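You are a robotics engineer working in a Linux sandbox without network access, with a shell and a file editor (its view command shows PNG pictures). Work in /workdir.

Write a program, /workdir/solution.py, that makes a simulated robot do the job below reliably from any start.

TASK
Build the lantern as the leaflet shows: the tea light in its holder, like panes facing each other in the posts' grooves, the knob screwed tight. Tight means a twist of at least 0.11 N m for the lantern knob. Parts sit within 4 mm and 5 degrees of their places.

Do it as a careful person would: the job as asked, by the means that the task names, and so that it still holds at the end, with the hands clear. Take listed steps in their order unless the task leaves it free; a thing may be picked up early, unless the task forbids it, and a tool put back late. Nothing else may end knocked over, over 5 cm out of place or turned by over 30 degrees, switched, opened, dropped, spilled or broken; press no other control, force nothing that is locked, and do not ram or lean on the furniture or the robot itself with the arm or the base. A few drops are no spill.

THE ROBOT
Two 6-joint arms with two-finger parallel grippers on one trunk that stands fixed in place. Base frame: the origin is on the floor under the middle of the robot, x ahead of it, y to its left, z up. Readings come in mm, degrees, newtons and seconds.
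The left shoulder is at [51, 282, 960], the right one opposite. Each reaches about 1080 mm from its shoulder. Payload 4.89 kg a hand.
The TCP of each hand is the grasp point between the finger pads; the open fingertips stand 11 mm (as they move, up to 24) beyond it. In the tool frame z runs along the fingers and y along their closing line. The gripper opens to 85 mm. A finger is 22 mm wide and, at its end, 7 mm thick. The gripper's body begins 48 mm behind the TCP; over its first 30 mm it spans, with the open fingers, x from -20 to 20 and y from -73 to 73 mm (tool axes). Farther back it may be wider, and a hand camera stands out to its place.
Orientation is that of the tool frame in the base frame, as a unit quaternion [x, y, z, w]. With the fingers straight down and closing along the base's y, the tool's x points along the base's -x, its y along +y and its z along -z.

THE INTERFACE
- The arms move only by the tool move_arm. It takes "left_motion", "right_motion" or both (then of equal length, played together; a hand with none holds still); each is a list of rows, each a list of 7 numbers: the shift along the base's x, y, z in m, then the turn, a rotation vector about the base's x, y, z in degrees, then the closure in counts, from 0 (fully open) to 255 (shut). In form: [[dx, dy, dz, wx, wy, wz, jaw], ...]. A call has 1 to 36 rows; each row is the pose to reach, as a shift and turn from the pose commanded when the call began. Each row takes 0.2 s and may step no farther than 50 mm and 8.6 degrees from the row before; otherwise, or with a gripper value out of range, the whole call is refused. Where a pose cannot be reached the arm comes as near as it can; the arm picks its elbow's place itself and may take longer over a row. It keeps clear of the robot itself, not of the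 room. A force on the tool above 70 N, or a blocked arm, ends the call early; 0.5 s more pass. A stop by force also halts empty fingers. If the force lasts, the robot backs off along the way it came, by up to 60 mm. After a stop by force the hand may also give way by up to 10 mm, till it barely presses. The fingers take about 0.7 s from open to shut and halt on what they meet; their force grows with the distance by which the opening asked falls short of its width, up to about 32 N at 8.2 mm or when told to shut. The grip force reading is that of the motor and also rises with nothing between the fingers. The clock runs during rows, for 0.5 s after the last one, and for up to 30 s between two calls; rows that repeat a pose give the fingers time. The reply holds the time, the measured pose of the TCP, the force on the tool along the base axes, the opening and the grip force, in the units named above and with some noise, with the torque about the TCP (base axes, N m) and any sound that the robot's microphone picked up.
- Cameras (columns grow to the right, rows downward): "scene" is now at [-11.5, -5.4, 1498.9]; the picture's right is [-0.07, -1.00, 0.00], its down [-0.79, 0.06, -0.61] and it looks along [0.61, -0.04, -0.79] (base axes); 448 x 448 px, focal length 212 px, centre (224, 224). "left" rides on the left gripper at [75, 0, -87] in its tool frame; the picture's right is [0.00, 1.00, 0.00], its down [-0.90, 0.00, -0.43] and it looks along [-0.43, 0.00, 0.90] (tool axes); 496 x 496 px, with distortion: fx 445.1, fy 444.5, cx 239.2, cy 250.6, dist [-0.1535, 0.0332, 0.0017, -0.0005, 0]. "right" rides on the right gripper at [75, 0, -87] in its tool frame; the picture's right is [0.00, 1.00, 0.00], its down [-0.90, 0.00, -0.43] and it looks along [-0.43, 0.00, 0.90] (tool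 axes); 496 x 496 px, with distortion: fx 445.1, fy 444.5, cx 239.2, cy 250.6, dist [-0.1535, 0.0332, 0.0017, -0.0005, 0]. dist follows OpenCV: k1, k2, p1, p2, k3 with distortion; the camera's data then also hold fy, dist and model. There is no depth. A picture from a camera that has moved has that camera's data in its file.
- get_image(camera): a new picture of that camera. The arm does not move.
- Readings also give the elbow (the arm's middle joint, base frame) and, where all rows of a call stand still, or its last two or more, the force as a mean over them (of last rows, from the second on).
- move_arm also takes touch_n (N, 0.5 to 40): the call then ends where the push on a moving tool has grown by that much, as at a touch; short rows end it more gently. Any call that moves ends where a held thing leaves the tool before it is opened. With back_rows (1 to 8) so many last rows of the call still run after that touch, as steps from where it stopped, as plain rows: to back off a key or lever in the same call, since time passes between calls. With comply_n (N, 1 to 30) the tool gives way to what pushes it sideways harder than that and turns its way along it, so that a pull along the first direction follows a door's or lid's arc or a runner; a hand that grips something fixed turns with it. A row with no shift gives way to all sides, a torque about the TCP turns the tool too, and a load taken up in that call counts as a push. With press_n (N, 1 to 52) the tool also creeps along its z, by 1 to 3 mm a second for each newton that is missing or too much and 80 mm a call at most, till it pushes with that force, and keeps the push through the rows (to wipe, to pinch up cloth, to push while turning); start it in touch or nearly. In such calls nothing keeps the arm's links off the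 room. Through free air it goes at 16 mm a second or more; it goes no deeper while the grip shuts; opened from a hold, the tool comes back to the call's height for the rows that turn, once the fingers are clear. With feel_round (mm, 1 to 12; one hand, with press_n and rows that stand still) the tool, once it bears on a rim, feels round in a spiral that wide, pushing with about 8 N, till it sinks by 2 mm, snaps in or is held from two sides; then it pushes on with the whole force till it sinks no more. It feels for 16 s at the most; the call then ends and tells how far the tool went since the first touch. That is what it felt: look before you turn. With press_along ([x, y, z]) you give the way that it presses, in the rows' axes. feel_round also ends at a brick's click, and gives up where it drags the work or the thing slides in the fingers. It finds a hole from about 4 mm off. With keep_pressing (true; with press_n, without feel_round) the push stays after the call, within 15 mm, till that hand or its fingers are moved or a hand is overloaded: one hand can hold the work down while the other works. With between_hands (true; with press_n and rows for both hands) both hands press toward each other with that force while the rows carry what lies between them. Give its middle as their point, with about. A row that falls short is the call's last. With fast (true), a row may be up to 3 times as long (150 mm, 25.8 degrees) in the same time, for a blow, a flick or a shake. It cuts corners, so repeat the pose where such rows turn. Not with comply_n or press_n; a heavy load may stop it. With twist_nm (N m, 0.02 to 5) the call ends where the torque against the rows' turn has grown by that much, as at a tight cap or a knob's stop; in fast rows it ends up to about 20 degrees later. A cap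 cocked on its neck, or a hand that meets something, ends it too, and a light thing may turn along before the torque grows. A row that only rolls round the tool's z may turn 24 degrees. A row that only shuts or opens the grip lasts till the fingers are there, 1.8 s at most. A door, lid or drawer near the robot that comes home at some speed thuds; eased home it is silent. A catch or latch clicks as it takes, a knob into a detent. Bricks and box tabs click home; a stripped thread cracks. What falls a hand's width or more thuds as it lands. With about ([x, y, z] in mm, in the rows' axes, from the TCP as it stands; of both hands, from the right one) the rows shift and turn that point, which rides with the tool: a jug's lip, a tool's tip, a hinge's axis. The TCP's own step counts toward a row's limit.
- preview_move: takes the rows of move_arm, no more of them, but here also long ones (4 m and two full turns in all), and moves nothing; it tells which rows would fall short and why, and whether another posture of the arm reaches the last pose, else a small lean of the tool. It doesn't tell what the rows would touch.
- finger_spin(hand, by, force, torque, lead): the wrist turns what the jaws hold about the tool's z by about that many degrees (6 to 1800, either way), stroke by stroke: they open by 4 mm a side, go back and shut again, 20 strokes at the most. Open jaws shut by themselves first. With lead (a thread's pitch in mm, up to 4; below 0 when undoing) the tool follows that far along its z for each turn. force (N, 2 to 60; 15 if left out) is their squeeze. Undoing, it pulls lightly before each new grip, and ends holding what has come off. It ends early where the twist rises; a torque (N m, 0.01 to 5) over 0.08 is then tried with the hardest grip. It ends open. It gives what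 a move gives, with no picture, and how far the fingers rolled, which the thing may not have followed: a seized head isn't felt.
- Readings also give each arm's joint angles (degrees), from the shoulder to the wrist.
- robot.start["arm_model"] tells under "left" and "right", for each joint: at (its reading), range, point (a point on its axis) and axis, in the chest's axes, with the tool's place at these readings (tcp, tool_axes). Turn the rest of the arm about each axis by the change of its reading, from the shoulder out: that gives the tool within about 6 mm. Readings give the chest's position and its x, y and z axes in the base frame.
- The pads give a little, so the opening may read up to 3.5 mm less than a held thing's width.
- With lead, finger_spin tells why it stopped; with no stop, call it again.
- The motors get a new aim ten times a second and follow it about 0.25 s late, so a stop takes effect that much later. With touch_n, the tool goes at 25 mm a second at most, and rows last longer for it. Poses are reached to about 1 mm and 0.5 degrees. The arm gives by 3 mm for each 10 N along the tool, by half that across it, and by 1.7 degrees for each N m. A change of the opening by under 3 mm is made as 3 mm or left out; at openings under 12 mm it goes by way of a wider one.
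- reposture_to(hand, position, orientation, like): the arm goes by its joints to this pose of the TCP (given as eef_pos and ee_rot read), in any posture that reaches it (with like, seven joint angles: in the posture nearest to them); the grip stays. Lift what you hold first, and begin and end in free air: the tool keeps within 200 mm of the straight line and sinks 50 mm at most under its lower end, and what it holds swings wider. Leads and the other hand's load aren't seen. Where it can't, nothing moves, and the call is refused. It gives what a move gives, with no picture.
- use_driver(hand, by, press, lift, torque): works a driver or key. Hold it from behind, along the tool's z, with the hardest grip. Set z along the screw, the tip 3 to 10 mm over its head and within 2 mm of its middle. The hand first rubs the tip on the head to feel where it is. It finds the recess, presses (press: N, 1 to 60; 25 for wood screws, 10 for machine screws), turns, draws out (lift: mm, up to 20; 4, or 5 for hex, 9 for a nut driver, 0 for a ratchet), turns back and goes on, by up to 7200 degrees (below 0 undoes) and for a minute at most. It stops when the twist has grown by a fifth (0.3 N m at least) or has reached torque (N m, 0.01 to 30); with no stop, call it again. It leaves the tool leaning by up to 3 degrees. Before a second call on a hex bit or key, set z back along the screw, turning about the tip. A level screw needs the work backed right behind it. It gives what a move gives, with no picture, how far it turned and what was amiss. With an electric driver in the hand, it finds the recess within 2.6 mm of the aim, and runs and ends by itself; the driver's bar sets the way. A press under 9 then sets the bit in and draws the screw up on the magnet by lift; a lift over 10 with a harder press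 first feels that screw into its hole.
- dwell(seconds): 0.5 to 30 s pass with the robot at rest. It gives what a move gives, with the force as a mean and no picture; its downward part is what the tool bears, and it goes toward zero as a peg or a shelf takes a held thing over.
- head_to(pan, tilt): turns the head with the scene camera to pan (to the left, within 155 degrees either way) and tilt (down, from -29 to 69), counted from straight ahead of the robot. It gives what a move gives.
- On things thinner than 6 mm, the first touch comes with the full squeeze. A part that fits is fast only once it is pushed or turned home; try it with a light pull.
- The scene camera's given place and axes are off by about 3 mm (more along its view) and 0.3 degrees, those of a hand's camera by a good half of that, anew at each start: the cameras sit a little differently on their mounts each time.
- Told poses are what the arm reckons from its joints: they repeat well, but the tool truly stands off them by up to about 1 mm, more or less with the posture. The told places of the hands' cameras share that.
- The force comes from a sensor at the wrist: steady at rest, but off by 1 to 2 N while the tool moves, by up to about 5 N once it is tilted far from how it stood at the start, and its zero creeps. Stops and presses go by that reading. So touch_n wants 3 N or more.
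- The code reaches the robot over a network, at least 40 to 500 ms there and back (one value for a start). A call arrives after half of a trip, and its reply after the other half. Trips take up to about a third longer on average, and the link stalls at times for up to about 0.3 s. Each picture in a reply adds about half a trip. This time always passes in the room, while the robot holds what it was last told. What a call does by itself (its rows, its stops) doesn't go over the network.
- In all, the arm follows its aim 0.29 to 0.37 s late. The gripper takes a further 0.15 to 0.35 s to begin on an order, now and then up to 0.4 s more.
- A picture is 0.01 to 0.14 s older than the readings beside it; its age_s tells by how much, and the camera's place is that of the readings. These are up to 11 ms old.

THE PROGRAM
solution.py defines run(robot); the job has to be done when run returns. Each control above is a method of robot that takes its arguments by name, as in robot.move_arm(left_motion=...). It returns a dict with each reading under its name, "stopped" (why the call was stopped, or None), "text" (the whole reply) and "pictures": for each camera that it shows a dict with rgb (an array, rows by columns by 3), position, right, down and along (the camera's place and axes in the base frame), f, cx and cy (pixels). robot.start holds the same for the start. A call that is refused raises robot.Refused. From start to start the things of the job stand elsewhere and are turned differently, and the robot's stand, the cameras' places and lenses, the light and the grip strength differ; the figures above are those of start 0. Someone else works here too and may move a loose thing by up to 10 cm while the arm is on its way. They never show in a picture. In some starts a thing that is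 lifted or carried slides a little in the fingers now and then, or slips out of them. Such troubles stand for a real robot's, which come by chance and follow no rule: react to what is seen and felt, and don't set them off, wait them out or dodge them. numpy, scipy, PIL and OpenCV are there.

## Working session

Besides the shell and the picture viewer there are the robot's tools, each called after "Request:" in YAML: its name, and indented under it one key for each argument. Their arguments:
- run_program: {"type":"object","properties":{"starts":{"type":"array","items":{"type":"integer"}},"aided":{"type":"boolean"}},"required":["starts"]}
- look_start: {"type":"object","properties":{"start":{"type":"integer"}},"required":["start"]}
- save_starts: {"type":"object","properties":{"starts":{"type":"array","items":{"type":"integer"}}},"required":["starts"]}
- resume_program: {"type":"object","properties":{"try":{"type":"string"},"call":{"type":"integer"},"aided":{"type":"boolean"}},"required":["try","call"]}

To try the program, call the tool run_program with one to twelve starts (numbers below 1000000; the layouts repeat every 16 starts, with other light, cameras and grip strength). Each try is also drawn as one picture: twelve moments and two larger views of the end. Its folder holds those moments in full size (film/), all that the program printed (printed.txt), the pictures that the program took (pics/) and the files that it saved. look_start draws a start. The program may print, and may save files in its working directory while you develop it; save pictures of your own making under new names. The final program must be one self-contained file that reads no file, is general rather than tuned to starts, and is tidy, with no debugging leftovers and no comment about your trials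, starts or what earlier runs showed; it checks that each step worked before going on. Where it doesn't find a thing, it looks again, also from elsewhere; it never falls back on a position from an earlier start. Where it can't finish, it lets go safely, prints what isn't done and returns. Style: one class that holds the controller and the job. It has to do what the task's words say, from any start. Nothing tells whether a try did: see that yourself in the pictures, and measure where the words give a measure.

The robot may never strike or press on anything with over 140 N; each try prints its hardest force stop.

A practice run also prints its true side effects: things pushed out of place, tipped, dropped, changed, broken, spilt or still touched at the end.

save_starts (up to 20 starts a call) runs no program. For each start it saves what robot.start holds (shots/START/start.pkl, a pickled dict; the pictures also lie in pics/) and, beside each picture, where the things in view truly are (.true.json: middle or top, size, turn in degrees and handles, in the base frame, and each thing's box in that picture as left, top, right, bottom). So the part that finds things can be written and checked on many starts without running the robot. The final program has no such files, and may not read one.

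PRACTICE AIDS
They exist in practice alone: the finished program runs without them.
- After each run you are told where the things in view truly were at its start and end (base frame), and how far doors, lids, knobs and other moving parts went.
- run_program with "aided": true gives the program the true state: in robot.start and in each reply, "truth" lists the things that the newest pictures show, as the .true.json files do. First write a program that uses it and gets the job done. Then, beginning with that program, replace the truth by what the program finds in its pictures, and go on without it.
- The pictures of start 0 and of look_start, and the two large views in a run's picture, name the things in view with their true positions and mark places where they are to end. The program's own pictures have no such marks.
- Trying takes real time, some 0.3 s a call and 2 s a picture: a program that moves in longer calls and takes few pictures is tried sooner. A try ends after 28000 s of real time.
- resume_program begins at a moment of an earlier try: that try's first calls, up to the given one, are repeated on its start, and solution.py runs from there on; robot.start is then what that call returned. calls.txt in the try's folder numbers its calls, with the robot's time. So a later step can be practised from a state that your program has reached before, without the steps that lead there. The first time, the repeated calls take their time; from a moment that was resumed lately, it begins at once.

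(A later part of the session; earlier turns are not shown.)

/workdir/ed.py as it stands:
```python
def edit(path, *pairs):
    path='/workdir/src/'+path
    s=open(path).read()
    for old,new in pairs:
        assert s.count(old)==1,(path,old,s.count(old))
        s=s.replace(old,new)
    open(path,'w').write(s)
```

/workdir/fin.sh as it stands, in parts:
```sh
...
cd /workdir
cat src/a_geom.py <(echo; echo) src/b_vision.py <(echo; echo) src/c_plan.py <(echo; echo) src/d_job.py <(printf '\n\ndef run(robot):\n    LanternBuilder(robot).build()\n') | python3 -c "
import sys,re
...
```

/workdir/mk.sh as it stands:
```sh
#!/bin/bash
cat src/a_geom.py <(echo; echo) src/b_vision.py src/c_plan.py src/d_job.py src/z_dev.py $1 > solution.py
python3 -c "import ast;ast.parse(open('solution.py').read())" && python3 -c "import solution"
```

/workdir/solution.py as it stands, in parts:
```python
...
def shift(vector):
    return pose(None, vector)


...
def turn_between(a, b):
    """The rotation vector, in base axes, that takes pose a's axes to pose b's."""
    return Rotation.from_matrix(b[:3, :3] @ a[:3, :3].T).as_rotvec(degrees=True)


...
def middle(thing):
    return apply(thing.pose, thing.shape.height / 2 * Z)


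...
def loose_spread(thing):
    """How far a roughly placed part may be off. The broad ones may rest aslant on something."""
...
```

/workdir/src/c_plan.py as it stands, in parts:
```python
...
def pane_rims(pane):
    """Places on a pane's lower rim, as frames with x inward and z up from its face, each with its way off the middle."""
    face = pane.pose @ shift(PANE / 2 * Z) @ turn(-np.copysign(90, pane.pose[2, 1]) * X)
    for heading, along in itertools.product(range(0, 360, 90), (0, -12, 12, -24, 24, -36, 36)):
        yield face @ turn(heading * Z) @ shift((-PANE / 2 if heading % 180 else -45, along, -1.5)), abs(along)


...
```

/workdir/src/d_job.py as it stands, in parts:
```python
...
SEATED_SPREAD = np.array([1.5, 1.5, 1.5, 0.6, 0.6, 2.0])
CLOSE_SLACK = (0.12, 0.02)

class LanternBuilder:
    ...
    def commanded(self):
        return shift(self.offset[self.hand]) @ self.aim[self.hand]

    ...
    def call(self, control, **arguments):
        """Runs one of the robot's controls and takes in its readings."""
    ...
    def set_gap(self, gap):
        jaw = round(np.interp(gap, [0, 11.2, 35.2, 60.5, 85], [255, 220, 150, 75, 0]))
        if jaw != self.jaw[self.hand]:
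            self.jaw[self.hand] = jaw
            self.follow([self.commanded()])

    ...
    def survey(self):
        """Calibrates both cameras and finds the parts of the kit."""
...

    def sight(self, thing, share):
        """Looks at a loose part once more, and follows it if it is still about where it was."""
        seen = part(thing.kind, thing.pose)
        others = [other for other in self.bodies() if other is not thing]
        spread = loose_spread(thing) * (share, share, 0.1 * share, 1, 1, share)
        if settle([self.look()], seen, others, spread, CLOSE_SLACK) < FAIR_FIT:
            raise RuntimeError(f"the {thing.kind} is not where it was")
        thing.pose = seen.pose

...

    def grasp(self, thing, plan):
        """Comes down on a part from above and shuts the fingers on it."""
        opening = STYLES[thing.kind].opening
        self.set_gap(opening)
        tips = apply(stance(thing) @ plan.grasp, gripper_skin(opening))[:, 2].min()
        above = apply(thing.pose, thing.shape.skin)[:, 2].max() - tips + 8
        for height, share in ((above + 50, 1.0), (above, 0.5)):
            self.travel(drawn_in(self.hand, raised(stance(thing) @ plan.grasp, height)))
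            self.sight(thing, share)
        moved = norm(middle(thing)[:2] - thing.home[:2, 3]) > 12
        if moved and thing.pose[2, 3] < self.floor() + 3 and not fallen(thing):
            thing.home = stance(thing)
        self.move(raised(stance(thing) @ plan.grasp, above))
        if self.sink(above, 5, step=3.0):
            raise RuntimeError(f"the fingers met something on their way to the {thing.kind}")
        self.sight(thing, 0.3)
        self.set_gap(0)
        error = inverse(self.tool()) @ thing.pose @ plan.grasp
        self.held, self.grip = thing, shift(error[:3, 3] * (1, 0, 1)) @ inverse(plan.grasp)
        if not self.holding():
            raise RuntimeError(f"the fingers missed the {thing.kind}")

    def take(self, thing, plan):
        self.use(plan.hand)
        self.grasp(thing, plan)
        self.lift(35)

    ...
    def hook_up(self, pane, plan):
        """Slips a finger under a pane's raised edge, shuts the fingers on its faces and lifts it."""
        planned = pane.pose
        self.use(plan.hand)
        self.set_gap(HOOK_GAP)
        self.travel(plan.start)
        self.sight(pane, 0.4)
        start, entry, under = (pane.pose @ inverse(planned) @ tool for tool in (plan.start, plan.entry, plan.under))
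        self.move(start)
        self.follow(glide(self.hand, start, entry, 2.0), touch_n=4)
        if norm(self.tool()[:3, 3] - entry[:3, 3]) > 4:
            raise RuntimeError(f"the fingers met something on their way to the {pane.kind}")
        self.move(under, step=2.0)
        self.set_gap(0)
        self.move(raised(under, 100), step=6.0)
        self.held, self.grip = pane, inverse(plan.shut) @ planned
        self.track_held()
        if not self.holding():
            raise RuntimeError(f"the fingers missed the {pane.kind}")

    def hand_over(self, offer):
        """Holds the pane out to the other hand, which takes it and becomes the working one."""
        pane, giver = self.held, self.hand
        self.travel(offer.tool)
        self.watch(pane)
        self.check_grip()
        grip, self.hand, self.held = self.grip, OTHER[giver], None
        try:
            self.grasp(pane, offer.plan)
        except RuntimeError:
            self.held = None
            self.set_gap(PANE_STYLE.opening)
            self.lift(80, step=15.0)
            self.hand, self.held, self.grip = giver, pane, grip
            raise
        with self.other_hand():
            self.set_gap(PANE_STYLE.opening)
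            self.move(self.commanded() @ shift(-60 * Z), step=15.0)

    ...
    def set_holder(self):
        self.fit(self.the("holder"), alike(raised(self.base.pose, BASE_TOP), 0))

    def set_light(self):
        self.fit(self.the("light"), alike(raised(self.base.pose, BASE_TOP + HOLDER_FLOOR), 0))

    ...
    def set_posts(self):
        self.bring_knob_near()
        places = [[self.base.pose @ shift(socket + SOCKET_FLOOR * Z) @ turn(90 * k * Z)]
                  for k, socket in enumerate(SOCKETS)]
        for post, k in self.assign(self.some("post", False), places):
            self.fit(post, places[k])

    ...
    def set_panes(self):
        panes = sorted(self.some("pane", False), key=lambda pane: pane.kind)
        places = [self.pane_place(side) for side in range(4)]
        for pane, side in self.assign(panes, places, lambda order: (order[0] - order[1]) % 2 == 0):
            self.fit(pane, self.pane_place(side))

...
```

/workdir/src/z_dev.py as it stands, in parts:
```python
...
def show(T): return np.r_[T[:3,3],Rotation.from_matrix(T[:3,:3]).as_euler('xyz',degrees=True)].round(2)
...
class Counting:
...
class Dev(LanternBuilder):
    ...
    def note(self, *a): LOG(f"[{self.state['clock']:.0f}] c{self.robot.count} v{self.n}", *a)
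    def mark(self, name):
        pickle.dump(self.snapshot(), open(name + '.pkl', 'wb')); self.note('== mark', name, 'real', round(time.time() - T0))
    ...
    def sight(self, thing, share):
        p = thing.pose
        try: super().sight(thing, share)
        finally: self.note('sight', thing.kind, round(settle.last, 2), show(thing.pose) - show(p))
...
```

```bash
cd /workdir && python3 - <<'EOF'
from ed import edit
edit('c_plan.py',
 ('"""Places on a pane\'s lower rim, as frames with x inward and z up from its face, each with its way off the middle."""',
  '"""Places round a pane\'s underside as frames (x inward, z up from its face), each with its way off the middle."""'))
edit('d_job.py',
 ('''    def sight(self, thing, share):
        """Looks at a loose part once more, and follows it if it is still about where it was."""''',
  '''    def sight(self, thing, spread, share):
        """Looks at a loose part once more, and follows it if it is still within a share of the spread."""'''),
 ("        spread = loose_spread(thing) * (share, share, 0.1 * share, 1, 1, share)\n", "        spread = spread * (share, share, 0.1 * share, 1, 1, share)\n"),
 ("    def grasp(self, thing, plan):", "    def grasp(self, thing, plan, spread):"),
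 ("            self.sight(thing, share)", "            self.sight(thing, spread, share)"),
 ("        self.sight(thing, 0.3)", "        self.sight(thing, spread, 0.3)"),
 ("        self.grasp(thing, plan)\n", "        self.grasp(thing, plan, loose_spread(thing))\n"),
 ("        self.sight(pane, 0.4)", "        self.sight(pane, loose_spread(pane), 0.4)"),
 ("            self.grasp(pane, offer.plan)", "            self.grasp(pane, offer.plan, OFFERED_SPREAD)"),
 ("CLOSE_SLACK = (0.12, 0.02)", "OFFERED_SPREAD = np.array([2.5, 2.5, 2.5, 0.5, 0.5, 1.5])\nCLOSE_SLACK = (0.12, 0.02)"),
)
edit('z_dev.py', ("def sight(self, thing, share):", "def sight(self, thing, spread, share):"), ("super().sight(thing, share)", "super().sight(thing, spread, share)"))
EOF
cat > e22.py <<'EOF'
class Loser(Dev):
    lose = None
    def follow(self, path, **options):
        if self.lose is not None and self.held and len(path) > 4 and not options:
            k = int(self.lose.integers(1, min(len(path), 14))); self.lose = None
            hand = self.hand; aim = self.aim[hand]
            stretch = [shift(-self.offset[hand]) @ t for t in path[:k + 3]]
            rows = [[*(t[:3, 3] - aim[:3, 3]) / 1000, *turn_between(aim, t), 255 if i < k else 205] for i, t in enumerate(stretch)]
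            self.call(self.robot.move_arm, **{f"{hand}_motion": np.array(rows).tolist()}); self.aim[hand] = stretch[-1]
            self.jaw[hand] = 205; held = self.held; self.held = None
            self.follow([self.commanded()] * 5); self.set_gap(0); self.held = held
            self.note('DROPPED', held.kind, 'row', k, 'of', len(path), show(path[k] @ self.grip))
            raise RuntimeError('a part slipped out of the fingers (test)')
        return super().follow(path, **options)
class Trial(Loser):
    def insert(self, target, depth):
        if self.armed: self.lose, self.armed = self.rng, False
        super().insert(target, depth)
    def fit(self, thing, targets):
        self.armed = 'pane' in thing.kind
        try: super().fit(thing, targets); self.note('RESULT ok', thing.kind)
        except RuntimeError as e:
            self.note('RESULT FAIL', thing.kind, e, show(thing.pose))
            if 'lost' in str(e): self.kit = [t for t in self.kit if t is not thing]
        self.lose = None
def run(robot):
    import builtins; builtins.print = lambda *a, _p=print, **k: _p(*a, **k) if 'file' in k else None
    b = Trial(Counting(robot)); b.rng = np.random.default_rng(int(np.asarray(robot.start['pictures']['scene']['rgb']).sum()))
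    b.survey(); b.set_holder(); b.set_light(); b.set_posts(); b.set_panes()
    b.mark('end')
EOF
./fin.sh; cp solution.py tmp/final_v3.py; rm -rf tmp/src_v11; cp -r src tmp/src_v11; ./mk.sh e22.py
```

```text
lines 1733 longest 120
used once ['run', '__init__']
```

Request:
run_program:
  starts: [176,177,178,179,180,181,182,183,184,185]

```text
start 176: the program ran to its end; ended at 1024 s after 501 calls; force stops 0; side effects: none; picture: runs/045_start176/film.png
truly, at the start (base frame, mm): tea light holder middle [766.0, 12.0, 776.0], turned -65.0 degrees; battery tea light middle [745.0, -235.0, 790.0], turned -90.0 degrees; lantern post middle [655.0, 55.0, 836.0], turned 0.0 degrees; lantern post middle [655.0, 110.0, 836.0], turned -90.0 degrees; lantern post middle [655.0, 165.0, 836.0], turned 180.0 degrees; lantern post middle [655.0, 220.0, 836.0], turned -90.0 degrees; berry pane middle [766.0, 235.0, 821.0], turned -90.0 degrees; blue flower pane middle [766.0, 100.0, 821.0], turned -90.0 degrees; berry pane middle [826.0, 100.0, 821.0], turned -90.0 degrees; blue flower pane middle [826.0, 235.0, 821.0], turned -90.0 degrees; lantern top frame middle [657.0, -355.0, 777.0], turned -90.0 degrees; lantern roof middle [906.0, -303.0, 802.0], turned -30.0 degrees; lantern knob middle [851.0, -164.0, 783.0], turned -115.0 degrees; lantern base middle [730.0, -100.0, 783.0], turned -90.0 degrees; lantern work board middle [735.0, -100.0, 775.0], turned -90.0 degrees
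truly, at the end (base frame, mm): tea light holder middle [730.0, -100.0, 800.0], turned -110.0 degrees; battery tea light middle [731.0, -100.0, 817.0], turned -90.0 degrees; lantern post middle [680.0, -150.0, 842.0], turned 1.0 degrees; lantern post middle [780.0, -50.0, 842.0], turned -179.0 degrees; lantern post middle [781.0, -150.0, 842.0], turned 89.0 degrees; lantern post middle [681.0, -50.0, 842.0], turned -90.0 degrees; berry pane middle [730.0, -50.0, 845.0], turned -1.0 degrees; blue flower pane middle [781.0, -99.0, 845.0], turned 90.0 degrees; berry pane middle [731.0, -150.0, 845.0], turned -1.0 degrees; blue flower pane middle [680.0, -99.0, 845.0], turned 90.0 degrees; lantern top frame middle [657.0, -355.0, 777.0], turned -90.0 degrees; lantern roof middle [907.0, -303.0, 802.0], turned -30.0 degrees; lantern base middle [730.0, -100.0, 783.0], turned -90.0 degrees; lantern work board middle [735.0, -100.0, 775.0], turned -90.0 degrees; lantern leaflet middle [1049.0, 24.0, 893.0], turned -91.0 degrees
truly, parts that move: drying box door turns from 0 (shut) to 110 (open) degrees: 0 at the start, 0 to 0 on the way, 0 at the end

start 177: the program ran to its end; ended at 1084 s after 504 calls; force stops 0; side effects: none; picture: runs/045_start177/film.png
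truly, at the start (base frame, mm): tea light holder middle [765.0, -335.0, 776.0], turned -90.0 degrees; battery tea light middle [845.0, -335.0, 790.0], turned -90.0 degrees; lantern post middle [755.0, -45.0, 836.0], turned 0.0 degrees; lantern post middle [755.0, 10.0, 836.0], turned -90.0 degrees; lantern post middle [755.0, 65.0, 836.0], turned -180.0 degrees; lantern post middle [755.0, 120.0, 836.0], turned -90.0 degrees; berry pane middle [866.0, 135.0, 821.0], turned -90.0 degrees; blue flower pane middle [866.0, 0.0, 821.0], turned -90.0 degrees; berry pane middle [926.0, 0.0, 821.0], turned -90.0 degrees; blue flower pane middle [926.0, 135.0, 821.0], turned -90.0 degrees; lantern top frame middle [757.0, -455.0, 777.0], turned -90.0 degrees; lantern roof middle [925.0, -455.0, 803.0], turned -90.0 degrees; lantern knob middle [975.0, -349.0, 783.0], turned -122.0 degrees; lantern base middle [830.0, -200.0, 783.0], turned -90.0 degrees; lantern work board middle [835.0, -200.0, 775.0], turned -90.0 degrees
truly, at the end (base frame, mm): tea light holder middle [829.0, -200.0, 800.0], turned -90.0 degrees; battery tea light middle [830.0, -200.0, 817.0], turned -90.0 degrees; lantern post middle [780.0, -250.0, 842.0], turned 1.0 degrees; lantern post middle [780.0, -150.0, 842.0], turned -90.0 degrees; lantern post middle [880.0, -250.0, 842.0], turned 90.0 degrees; lantern post middle [880.0, -150.0, 842.0], turned 180.0 degrees; berry pane middle [780.0, -199.0, 845.0], turned -90.0 degrees; blue flower pane middle [830.0, -250.0, 845.0], turned -180.0 degrees; berry pane middle [880.0, -200.0, 845.0], turned -90.0 degrees; blue flower pane middle [830.0, -150.0, 845.0], turned 0.0 degrees; lantern top frame middle [757.0, -455.0, 777.0], turned -90.0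 degrees; lantern roof middle [925.0, -455.0, 803.0], turned -90.0 degrees; lantern knob middle [975.0, -349.0, 783.0], turned -122.0 degrees; lantern base middle [830.0, -200.0, 783.0], turned -90.0 degrees; lantern work board middle [835.0, -200.0, 775.0], turned -90.0 degrees; lantern leaflet middle [1135.0, -150.0, 893.0], turned -94.0 degrees
truly, parts that move: drying box door turns from 0 (shut) to 110 (open) degrees: 0 at the start, 0 to 0 on the way, 0 at the end
solution.py:1554: UserWarning: Gimbal lock detected. Setting third angle to zero since it is not possible to uniquely determine all angles.
  self.hand_over(offer)

start 178: the program ran to its end; ended at 953 s after 514 calls; force stops 0; side effects: none; picture: runs/045_start178/film.png
truly, at the start (base frame, mm): tea light holder middle [715.0, -235.0, 776.0], turned -90.0 degrees; battery tea light middle [795.0, -235.0, 790.0], turned -90.0 degrees; lantern post middle [705.0, 55.0, 836.0], turned 0.0 degrees; lantern post middle [705.0, 110.0, 836.0], turned -90.0 degrees; lantern post middle [705.0, 165.0, 836.0], turned 180.0 degrees; lantern post middle [705.0, 220.0, 836.0], turned -90.0 degrees; berry pane middle [816.0, 235.0, 821.0], turned -90.0 degrees; blue flower pane middle [816.0, 100.0, 821.0], turned -90.0 degrees; berry pane middle [876.0, 100.0, 821.0], turned -90.0 degrees; blue flower pane middle [876.0, 235.0, 821.0], turned -90.0 degrees; lantern top frame middle [707.0, -355.0, 777.0], turned -90.0 degrees; lantern roof middle [875.0, -355.0, 803.0], turned -90.0 degrees; lantern knob middle [924.0, -196.0, 783.0], turned 143.0 degrees; lantern base middle [780.0, -100.0, 783.0], turned -90.0 degrees; lantern work board middle [785.0, -100.0, 775.0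], turned -90.0 degrees
truly, at the end (base frame, mm): tea light holder middle [780.0, -100.0, 800.0], turned -91.0 degrees; battery tea light middle [780.0, -100.0, 817.0], turned -90.0 degrees; lantern post middle [730.0, -150.0, 842.0], turned 0.0 degrees; lantern post middle [830.0, -50.0, 842.0], turned -179.0 degrees; lantern post middle [830.0, -150.0, 842.0], turned 89.0 degrees; lantern post middle [730.0, -50.0, 842.0], turned -90.0 degrees; berry pane middle [779.0, -50.0, 845.0], turned 179.0 degrees; blue flower pane middle [831.0, -101.0, 845.0], turned -90.0 degrees; berry pane middle [927.0, -54.0, 770.0], turned -163.0 degrees; blue flower pane middle [730.0, -100.0, 845.0], turned -90.0 degrees; lantern top frame middle [707.0, -355.0, 777.0], turned -90.0 degrees; lantern roof middle [875.0, -355.0, 803.0], turned -90.0 degrees; lantern knob middle [924.0, -196.0, 783.0], turned 143.0 degrees; lantern base middle [780.0, -100.0, 783.0], turned -90.0 degrees; lantern work board middle [785.0, -100.0, 775.0], turned -90.0 degrees; lantern leaflet middle [1093.0, 37.0, 893.0], turned -92.0 degrees
truly, parts that move: drying box door turns from 0 (shut) to 110 (open) degrees: 0 at the start, 0 to 0 on the way, 0 at the end
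solution.py:1554: UserWarning: Gimbal lock detected. Setting third angle to zero since it is not possible to uniquely determine all angles.
  self.hand_over(offer)

start 179: the program ran to its end; ended at 1231 s after 631 calls; force stops 0; side effects: none; picture: runs/045_start179/film.png
truly, at the start (base frame, mm): tea light holder middle [715.0, -40.0, 776.0], turned 136.0 degrees; battery tea light middle [745.0, -285.0, 790.0], turned -90.0 degrees; lantern post middle [655.0, 5.0, 836.0], turned 0.0 degrees; lantern post middle [655.0, 60.0, 836.0], turned -90.0 degrees; lantern post middle [655.0, 115.0, 836.0], turned 180.0 degrees; lantern post middle [655.0, 170.0, 836.0], turned -90.0 degrees; berry pane middle [766.0, 185.0, 821.0], turned -90.0 degrees; blue flower pane middle [766.0, 50.0, 821.0], turned -90.0 degrees; berry pane middle [826.0, 50.0, 821.0], turned -90.0 degrees; blue flower pane middle [826.0, 185.0, 821.0], turned -90.0 degrees; lantern top frame middle [657.0, -405.0, 777.0], turned -90.0 degrees; lantern roof middle [934.0, -410.0, 799.0], turned 46.0 degrees; lantern knob middle [837.0, -128.0, 783.0], turned -146.0 degrees; lantern base middle [730.0, -150.0, 783.0], turned -90.0 degrees; 34 mm flat brush middle [778.0, 552.0, 774.0], turned -155.0 degrees; lantern work board middle [735.0, -150.0, 775.0], turned -90.0 degrees
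truly, at the end (base frame, mm): tea light holder middle [731.0, -152.0, 800.0], turned 61.0 degrees; battery tea light middle [731.0, -152.0, 817.0], turned -90.0 degrees; lantern post middle [680.0, -203.0, 843.0], turned -1.0 degrees; lantern post middle [784.0, -99.0, 843.0], turned 179.0 degrees; lantern post middle [780.0, -205.0, 843.0], turned 89.0 degrees; lantern post middle [681.0, -99.0, 843.0], turned -91.0 degrees; berry pane middle [730.0, -99.0, 845.0], turned -180.0 degrees; blue flower pane middle [788.0, -157.0, 925.0], turned -108.0 degrees; berry pane middle [730.0, -204.0, 845.0], turned 179.0 degrees; blue flower pane middle [680.0, -152.0, 845.0], turned -90.0 degrees; lantern top frame middle [658.0, -406.0, 777.0], turned -90.0 degrees; lantern roof middle [934.0, -410.0, 799.0], turned 46.0 degrees; lantern knob middle [745.0, -286.0, 783.0], turned -162.0 degrees; lantern base middle [731.0, -151.0, 783.0], turned -90.0 degrees; lantern work board middle [736.0, -151.0, 775.0], turned -90.0 degrees; lantern leaflet middle [1047.0, -14.0, 893.0], turned -93.0 degrees
truly, parts that move: drying box door turns from 0 (shut) to 110 (open) degrees: 0 at the start, 0 to 0 on the way, 0 at the end

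start 180: the program ran to its end; ended at 1096 s after 494 calls; force stops 0; side effects: none; picture: runs/045_start180/film.png
truly, at the start (base frame, mm): tea light holder middle [615.0, -135.0, 776.0], turned -90.0 degrees; battery tea light middle [544.0, 86.0, 790.0], turned -80.0 degrees; lantern post middle [605.0, 155.0, 836.0], turned 0.0 degrees; lantern post middle [605.0, 210.0, 836.0], turned -90.0 degrees; lantern post middle [605.0, 265.0, 836.0], turned 180.0 degrees; lantern post middle [605.0, 320.0, 836.0], turned -90.0 degrees; berry pane middle [716.0, 335.0, 821.0], turned -90.0 degrees; blue flower pane middle [716.0, 200.0, 821.0], turned -90.0 degrees; berry pane middle [776.0, 200.0, 821.0], turned -90.0 degrees; blue flower pane middle [776.0, 335.0, 821.0], turned -90.0 degrees; lantern top frame middle [607.0, -255.0, 777.0], turned -90.0 degrees; lantern roof middle [850.0, -322.0, 803.0], turned 83.0 degrees; lantern knob middle [886.0, -145.0, 774.0], turned -61.0 degrees; lantern base middle [680.0, 0.0, 783.0], turned -90.0 degrees; lantern work board middle [685.0, 0.0, 775.0], turned -90.0 degrees
truly, at the end (base frame, mm): tea light holder middle [679.0, -1.0, 800.0], turned -90.0 degrees; battery tea light middle [679.0, 0.0, 817.0], turned -80.0 degrees; lantern post middle [629.0, -54.0, 843.0], turned 0.0 degrees; lantern post middle [730.0, 52.0, 843.0], turned 180.0 degrees; lantern post middle [729.0, -53.0, 843.0], turned 90.0 degrees; lantern post middle [629.0, 52.0, 843.0], turned -90.0 degrees; berry pane middle [679.0, 53.0, 845.0], turned 180.0 degrees; blue flower pane middle [729.0, 0.0, 845.0], turned -90.0 degrees; berry pane middle [679.0, -54.0, 845.0], turned -180.0 degrees; blue flower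 pane middle [642.0, -8.0, 911.0], turned -83.0 degrees; lantern top frame middle [607.0, -255.0, 777.0], turned -90.0 degrees; lantern roof middle [850.0, -322.0, 803.0], turned 83.0 degrees; lantern knob middle [886.0, -145.0, 774.0], turned -61.0 degrees; lantern base middle [679.0, -1.0, 783.0], turned -90.0 degrees; lantern work board middle [685.0, 0.0, 775.0], turned -90.0 degrees
truly, parts that move: drying box door turns from 0 (shut) to 110 (open) degrees: 0 at the start, 0 to 0 on the way, 0 at the end
solution.py:1554: UserWarning: Gimbal lock detected. Setting third angle to zero since it is not possible to uniquely determine all angles.
  self.hand_over(offer)

start 181: the program ran to its end; ended at 907 s after 444 calls; force stops 0; side effects: none; picture: runs/045_start181/film.png
truly, at the start (base frame, mm): tea light holder middle [615.0, -235.0, 776.0], turned -90.0 degrees; battery tea light middle [565.0, 7.0, 790.0], turned -55.0 degrees; lantern post middle [605.0, 55.0, 836.0], turned 0.0 degrees; lantern post middle [605.0, 110.0, 836.0], turned -90.0 degrees; lantern post middle [605.0, 165.0, 836.0], turned 180.0 degrees; lantern post middle [605.0, 220.0, 836.0], turned -90.0 degrees; berry pane middle [716.0, 235.0, 821.0], turned -90.0 degrees; blue flower pane middle [716.0, 100.0, 821.0], turned -90.0 degrees; berry pane middle [776.0, 100.0, 821.0], turned -90.0 degrees; blue flower pane middle [776.0, 235.0, 821.0], turned -90.0 degrees; lantern top frame middle [607.0, -355.0, 777.0], turned -90.0 degrees; lantern roof middle [775.0, -355.0, 803.0], turned -90.0 degrees; lantern knob middle [861.0, -236.0, 774.0], turned 108.0 degrees; lantern base middle [680.0, -100.0, 783.0], turned -90.0 degrees; lantern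 work board middle [685.0, -100.0, 775.0], turned -90.0 degrees; paint cup middle [970.0, 300.0, 790.0], turned -90.0 degrees
truly, at the end (base frame, mm): tea light holder middle [680.0, -100.0, 800.0], turned -90.0 degrees; battery tea light middle [680.0, -100.0, 817.0], turned -56.0 degrees; lantern post middle [630.0, -150.0, 842.0], turned 0.0 degrees; lantern post middle [730.0, -50.0, 842.0], turned -179.0 degrees; lantern post middle [730.0, -150.0, 843.0], turned 89.0 degrees; lantern post middle [630.0, -50.0, 842.0], turned -91.0 degrees; berry pane middle [679.0, -50.0, 845.0], turned 180.0 degrees; blue flower pane middle [731.0, -101.0, 845.0], turned -90.0 degrees; berry pane middle [681.0, -150.0, 845.0], turned -180.0 degrees; blue flower pane middle [646.0, 108.0, 785.0], turned 180.0 degrees; lantern top frame middle [607.0, -355.0, 777.0], turned -90.0 degrees; lantern roof middle [775.0, -355.0, 803.0], turned -90.0 degrees; lantern knob middle [861.0, -236.0, 774.0], turned 108.0 degrees; lantern base middle [680.0, -100.0, 783.0], turned -90.0 degrees; lantern work board middle [685.0, -100.0, 775.0], turned -90.0 degrees
truly, parts that move: drying box door turns from 0 (shut) to 110 (open) degrees: 0 at the start, 0 to 0 on the way, 0 at the end

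start 182: the program ran to its end; ended at 1081 s after 459 calls; force stops 0; side effects: none; picture: runs/045_start182/film.png
truly, at the start (base frame, mm): tea light holder middle [715.0, -235.0, 776.0], turned -90.0 degrees; battery tea light middle [795.0, -235.0, 790.0], turned -90.0 degrees; lantern post middle [705.0, 55.0, 836.0], turned 0.0 degrees; lantern post middle [705.0, 110.0, 836.0], turned -90.0 degrees; lantern post middle [705.0, 165.0, 836.0], turned 180.0 degrees; lantern post middle [705.0, 220.0, 836.0], turned -90.0 degrees; berry pane middle [816.0, 235.0, 821.0], turned -90.0 degrees; blue flower pane middle [816.0, 100.0, 821.0], turned -90.0 degrees; berry pane middle [876.0, 100.0, 821.0], turned -90.0 degrees; blue flower pane middle [876.0, 235.0, 821.0], turned -90.0 degrees; lantern top frame middle [707.0, -355.0, 777.0], turned -90.0 degrees; lantern roof middle [958.0, -422.0, 802.0], turned 98.0 degrees; lantern knob middle [976.0, -246.0, 774.0], turned -112.0 degrees; lantern base middle [780.0, -100.0, 783.0], turned -90.0 degrees; lantern work board middle [785.0, -100.0, 775.0], turned -90.0 degrees
truly, at the end (base frame, mm): tea light holder middle [780.0, -100.0, 800.0], turned -90.0 degrees; battery tea light middle [780.0, -100.0, 817.0], turned -91.0 degrees; lantern post middle [730.0, -149.0, 842.0], turned 1.0 degrees; lantern post middle [831.0, -49.0, 842.0], turned -180.0 degrees; lantern post middle [831.0, -150.0, 842.0], turned 90.0 degrees; lantern post middle [730.0, -50.0, 842.0], turned -90.0 degrees; berry pane middle [778.0, 216.0, 783.0], turned 16.0 degrees; blue flower pane middle [831.0, -98.0, 845.0], turned -90.0 degrees; berry pane middle [781.0, -150.0, 845.0], turned 0.0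 degrees; blue flower pane middle [730.0, -100.0, 845.0], turned -90.0 degrees; lantern top frame middle [707.0, -355.0, 777.0], turned -90.0 degrees; lantern roof middle [960.0, -421.0, 802.0], turned 97.0 degrees; lantern knob middle [976.0, -246.0, 774.0], turned -112.0 degrees; lantern base middle [780.0, -100.0, 783.0], turned -90.0 degrees; lantern work board middle [785.0, -100.0, 775.0], turned -90.0 degrees; lantern leaflet middle [1098.0, 32.0, 893.0], turned -91.0 degrees
truly, parts that move: drying box door turns from 0 (shut) to 110 (open) degrees: 0 at the start, 0 to 0 on the way, 0 at the end

start 183: the program ran to its end; ended at 1298 s after 548 calls; force stops 0; side effects: none; picture: runs/045_start183/film.png
truly, at the start (base frame, mm): tea light holder middle [655.0, 53.0, 776.0], turned -83.0 degrees; battery tea light middle [803.0, 107.0, 790.0], turned 143.0 degrees; lantern post middle [705.0, 155.0, 836.0], turned 0.0 degrees; lantern post middle [705.0, 210.0, 836.0], turned -90.0 degrees; lantern post middle [705.0, 265.0, 836.0], turned -180.0 degrees; lantern post middle [705.0, 320.0, 836.0], turned -90.0 degrees; berry pane middle [816.0, 335.0, 821.0], turned -90.0 degrees; blue flower pane middle [816.0, 200.0, 821.0], turned -90.0 degrees; berry pane middle [876.0, 200.0, 821.0], turned -90.0 degrees; blue flower pane middle [876.0, 335.0, 821.0], turned -90.0 degrees; lantern top frame middle [707.0, -255.0, 777.0], turned -90.0 degrees; lantern roof middle [947.0, -208.0, 803.0], turned -176.0 degrees; lantern knob middle [939.0, 2.0, 783.0], turned -117.0 degrees; lantern base middle [780.0, 0.0, 783.0], turned -90.0 degrees; lantern work board middle [785.0, 0.0, 775.0], turned -90.0 degrees
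truly, at the end (base frame, mm): tea light holder middle [780.0, 0.0, 800.0], turned -83.0 degrees; battery tea light middle [781.0, 0.0, 817.0], turned -172.0 degrees; lantern post middle [830.0, -51.0, 842.0], turned 90.0 degrees; lantern post middle [730.0, -50.0, 842.0], turned 1.0 degrees; lantern post middle [831.0, 50.0, 842.0], turned -180.0 degrees; lantern post middle [730.0, 50.0, 842.0], turned -90.0 degrees; berry pane middle [730.0, 0.0, 845.0], turned -90.0 degrees; blue flower pane middle [781.0, 50.0, 845.0], turned 180.0 degrees; berry pane middle [830.0, 0.0, 845.0], turned 90.0 degrees; blue flower pane middle [871.0, 292.0, 788.0], turned -92.0 degrees; lantern top frame middle [707.0, -255.0, 777.0], turned -90.0 degrees; lantern roof middle [947.0, -208.0, 803.0], turned -176.0 degrees; lantern knob middle [654.0, 53.0, 783.0], turned -117.0 degrees; lantern base middle [780.0, 0.0, 783.0], turned -90.0 degrees; lantern work board middle [785.0, 0.0, 775.0], turned -90.0 degrees; lantern leaflet middle [1088.0, 121.0, 893.0], turned -89.0 degrees
truly, parts that move: drying box door turns from 0 (shut) to 110 (open) degrees: 0 at the start, 0 to 0 on the way, 0 at the end

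start 184: the program ran to its end; ended at 1142 s after 548 calls; force stops 0; side effects: none; picture: runs/045_start184/film.png
truly, at the start (base frame, mm): tea light holder middle [696.0, -102.0, 776.0], turned 121.0 degrees; battery tea light middle [845.0, -285.0, 790.0], turned -90.0 degrees; lantern post middle [755.0, 5.0, 836.0], turned 0.0 degrees; lantern post middle [755.0, 60.0, 836.0], turned -90.0 degrees; lantern post middle [755.0, 115.0, 836.0], turned 180.0 degrees; lantern post middle [755.0, 170.0, 836.0], turned -90.0 degrees; berry pane middle [866.0, 185.0, 821.0], turned -90.0 degrees; blue flower pane middle [866.0, 50.0, 821.0], turned -90.0 degrees; berry pane middle [926.0, 50.0, 821.0], turned -90.0 degrees; blue flower pane middle [926.0, 185.0, 821.0], turned -90.0 degrees; lantern top frame middle [757.0, -405.0, 777.0], turned -90.0 degrees; lantern roof middle [990.0, -401.0, 803.0], turned -78.0 degrees; lantern knob middle [932.0, -77.0, 783.0], turned -180.0 degrees; lantern base middle [830.0, -150.0, 783.0], turned -90.0 degrees; lantern work board middle [835.0, -150.0, 775.0], turned -90.0 degrees
truly, at the end (base frame, mm): battery tea light middle [830.0, -150.0, 817.0], turned -91.0 degrees; lantern post middle [780.0, -200.0, 842.0], turned 0.0 degrees; lantern post middle [880.0, -100.0, 842.0], turned -180.0 degrees; lantern post middle [880.0, -200.0, 842.0], turned 90.0 degrees; lantern post middle [780.0, -100.0, 842.0], turned -90.0 degrees; berry pane middle [780.0, -150.0, 845.0], turned -90.0 degrees; blue flower pane middle [830.0, -201.0, 845.0], turned 180.0 degrees; berry pane middle [880.0, -150.0, 845.0], turned -91.0 degrees; blue flower pane middle [830.0, -100.0, 845.0], turned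 -180.0 degrees; lantern top frame middle [757.0, -405.0, 777.0], turned -90.0 degrees; lantern roof middle [990.0, -401.0, 803.0], turned -78.0 degrees; lantern knob middle [706.0, -154.0, 783.0], turned -179.0 degrees; lantern base middle [830.0, -150.0, 783.0], turned -90.0 degrees; lantern work board middle [835.0, -150.0, 775.0], turned -90.0 degrees; lantern leaflet middle [1146.0, -24.0, 893.0], turned -92.0 degrees; drying box door middle [1201.0, -426.0, 887.0], turned to 0.0 degrees (shut 0.0, open 110.0)
truly, parts that move: drying box door turns from 0 (shut) to 110 (open) degrees: 0 at the start, 0 to 0 on the way, 0 at the end

start 185: the program ran to its end; ended at 1283 s after 639 calls; force stops 0; side effects: none; picture: runs/045_start185/film.png
truly, at the start (base frame, mm): tea light holder middle [660.0, 60.0, 776.0], turned 77.0 degrees; battery tea light middle [695.0, -185.0, 790.0], turned -90.0 degrees; lantern post middle [605.0, 105.0, 836.0], turned 0.0 degrees; lantern post middle [605.0, 160.0, 836.0], turned -90.0 degrees; lantern post middle [605.0, 215.0, 836.0], turned 180.0 degrees; lantern post middle [605.0, 270.0, 836.0], turned -90.0 degrees; berry pane middle [716.0, 285.0, 821.0], turned -90.0 degrees; blue flower pane middle [716.0, 150.0, 821.0], turned -90.0 degrees; berry pane middle [776.0, 150.0, 821.0], turned -90.0 degrees; blue flower pane middle [776.0, 285.0, 821.0], turned -90.0 degrees; lantern top frame middle [607.0, -305.0, 777.0], turned -90.0 degrees; lantern roof middle [869.0, -247.0, 800.0], turned -79.0 degrees; lantern knob middle [799.0, -43.0, 783.0], turned -141.0 degrees; lantern base middle [680.0, -50.0, 783.0], turned -90.0 degrees; lantern work board middle [685.0, -50.0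, 775.0], turned -90.0 degrees; 34 mm flat brush middle [728.0, 652.0, 774.0], turned -155.0 degrees
truly, at the end (base frame, mm): tea light holder middle [683.0, -49.0, 800.0], turned 121.0 degrees; battery tea light middle [684.0, -49.0, 817.0], turned -91.0 degrees; lantern post middle [633.0, -99.0, 842.0], turned 0.0 degrees; lantern post middle [734.0, 0.0, 842.0], turned 179.0 degrees; lantern post middle [733.0, -100.0, 842.0], turned 89.0 degrees; lantern post middle [634.0, 1.0, 842.0], turned -91.0 degrees; berry pane middle [633.0, -49.0, 845.0], turned -90.0 degrees; blue flower pane middle [685.0, 1.0, 845.0], turned -180.0 degrees; berry pane middle [734.0, -51.0, 845.0], turned -91.0 degrees; blue flower pane middle [675.0, 145.0, 781.0], turned 179.0 degrees; lantern top frame middle [608.0, -304.0, 777.0], turned -91.0 degrees; lantern roof middle [871.0, -248.0, 800.0], turned -80.0 degrees; lantern base middle [684.0, -49.0, 783.0], turned -91.0 degrees; lantern work board middle [688.0, -50.0, 775.0], turned -91.0 degrees; lantern leaflet middle [988.0, 70.0, 893.0], turned -88.0 degrees
truly, parts that move: drying box door turns from 0 (shut) to 110 (open) degrees: 0 at the start, 0 to 0 on the way, 0 at the end
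solution.py:1554: UserWarning: Gimbal lock detected. Setting third angle to zero since it is not possible to uniquely determine all angles.
  self.hand_over(offer)
```

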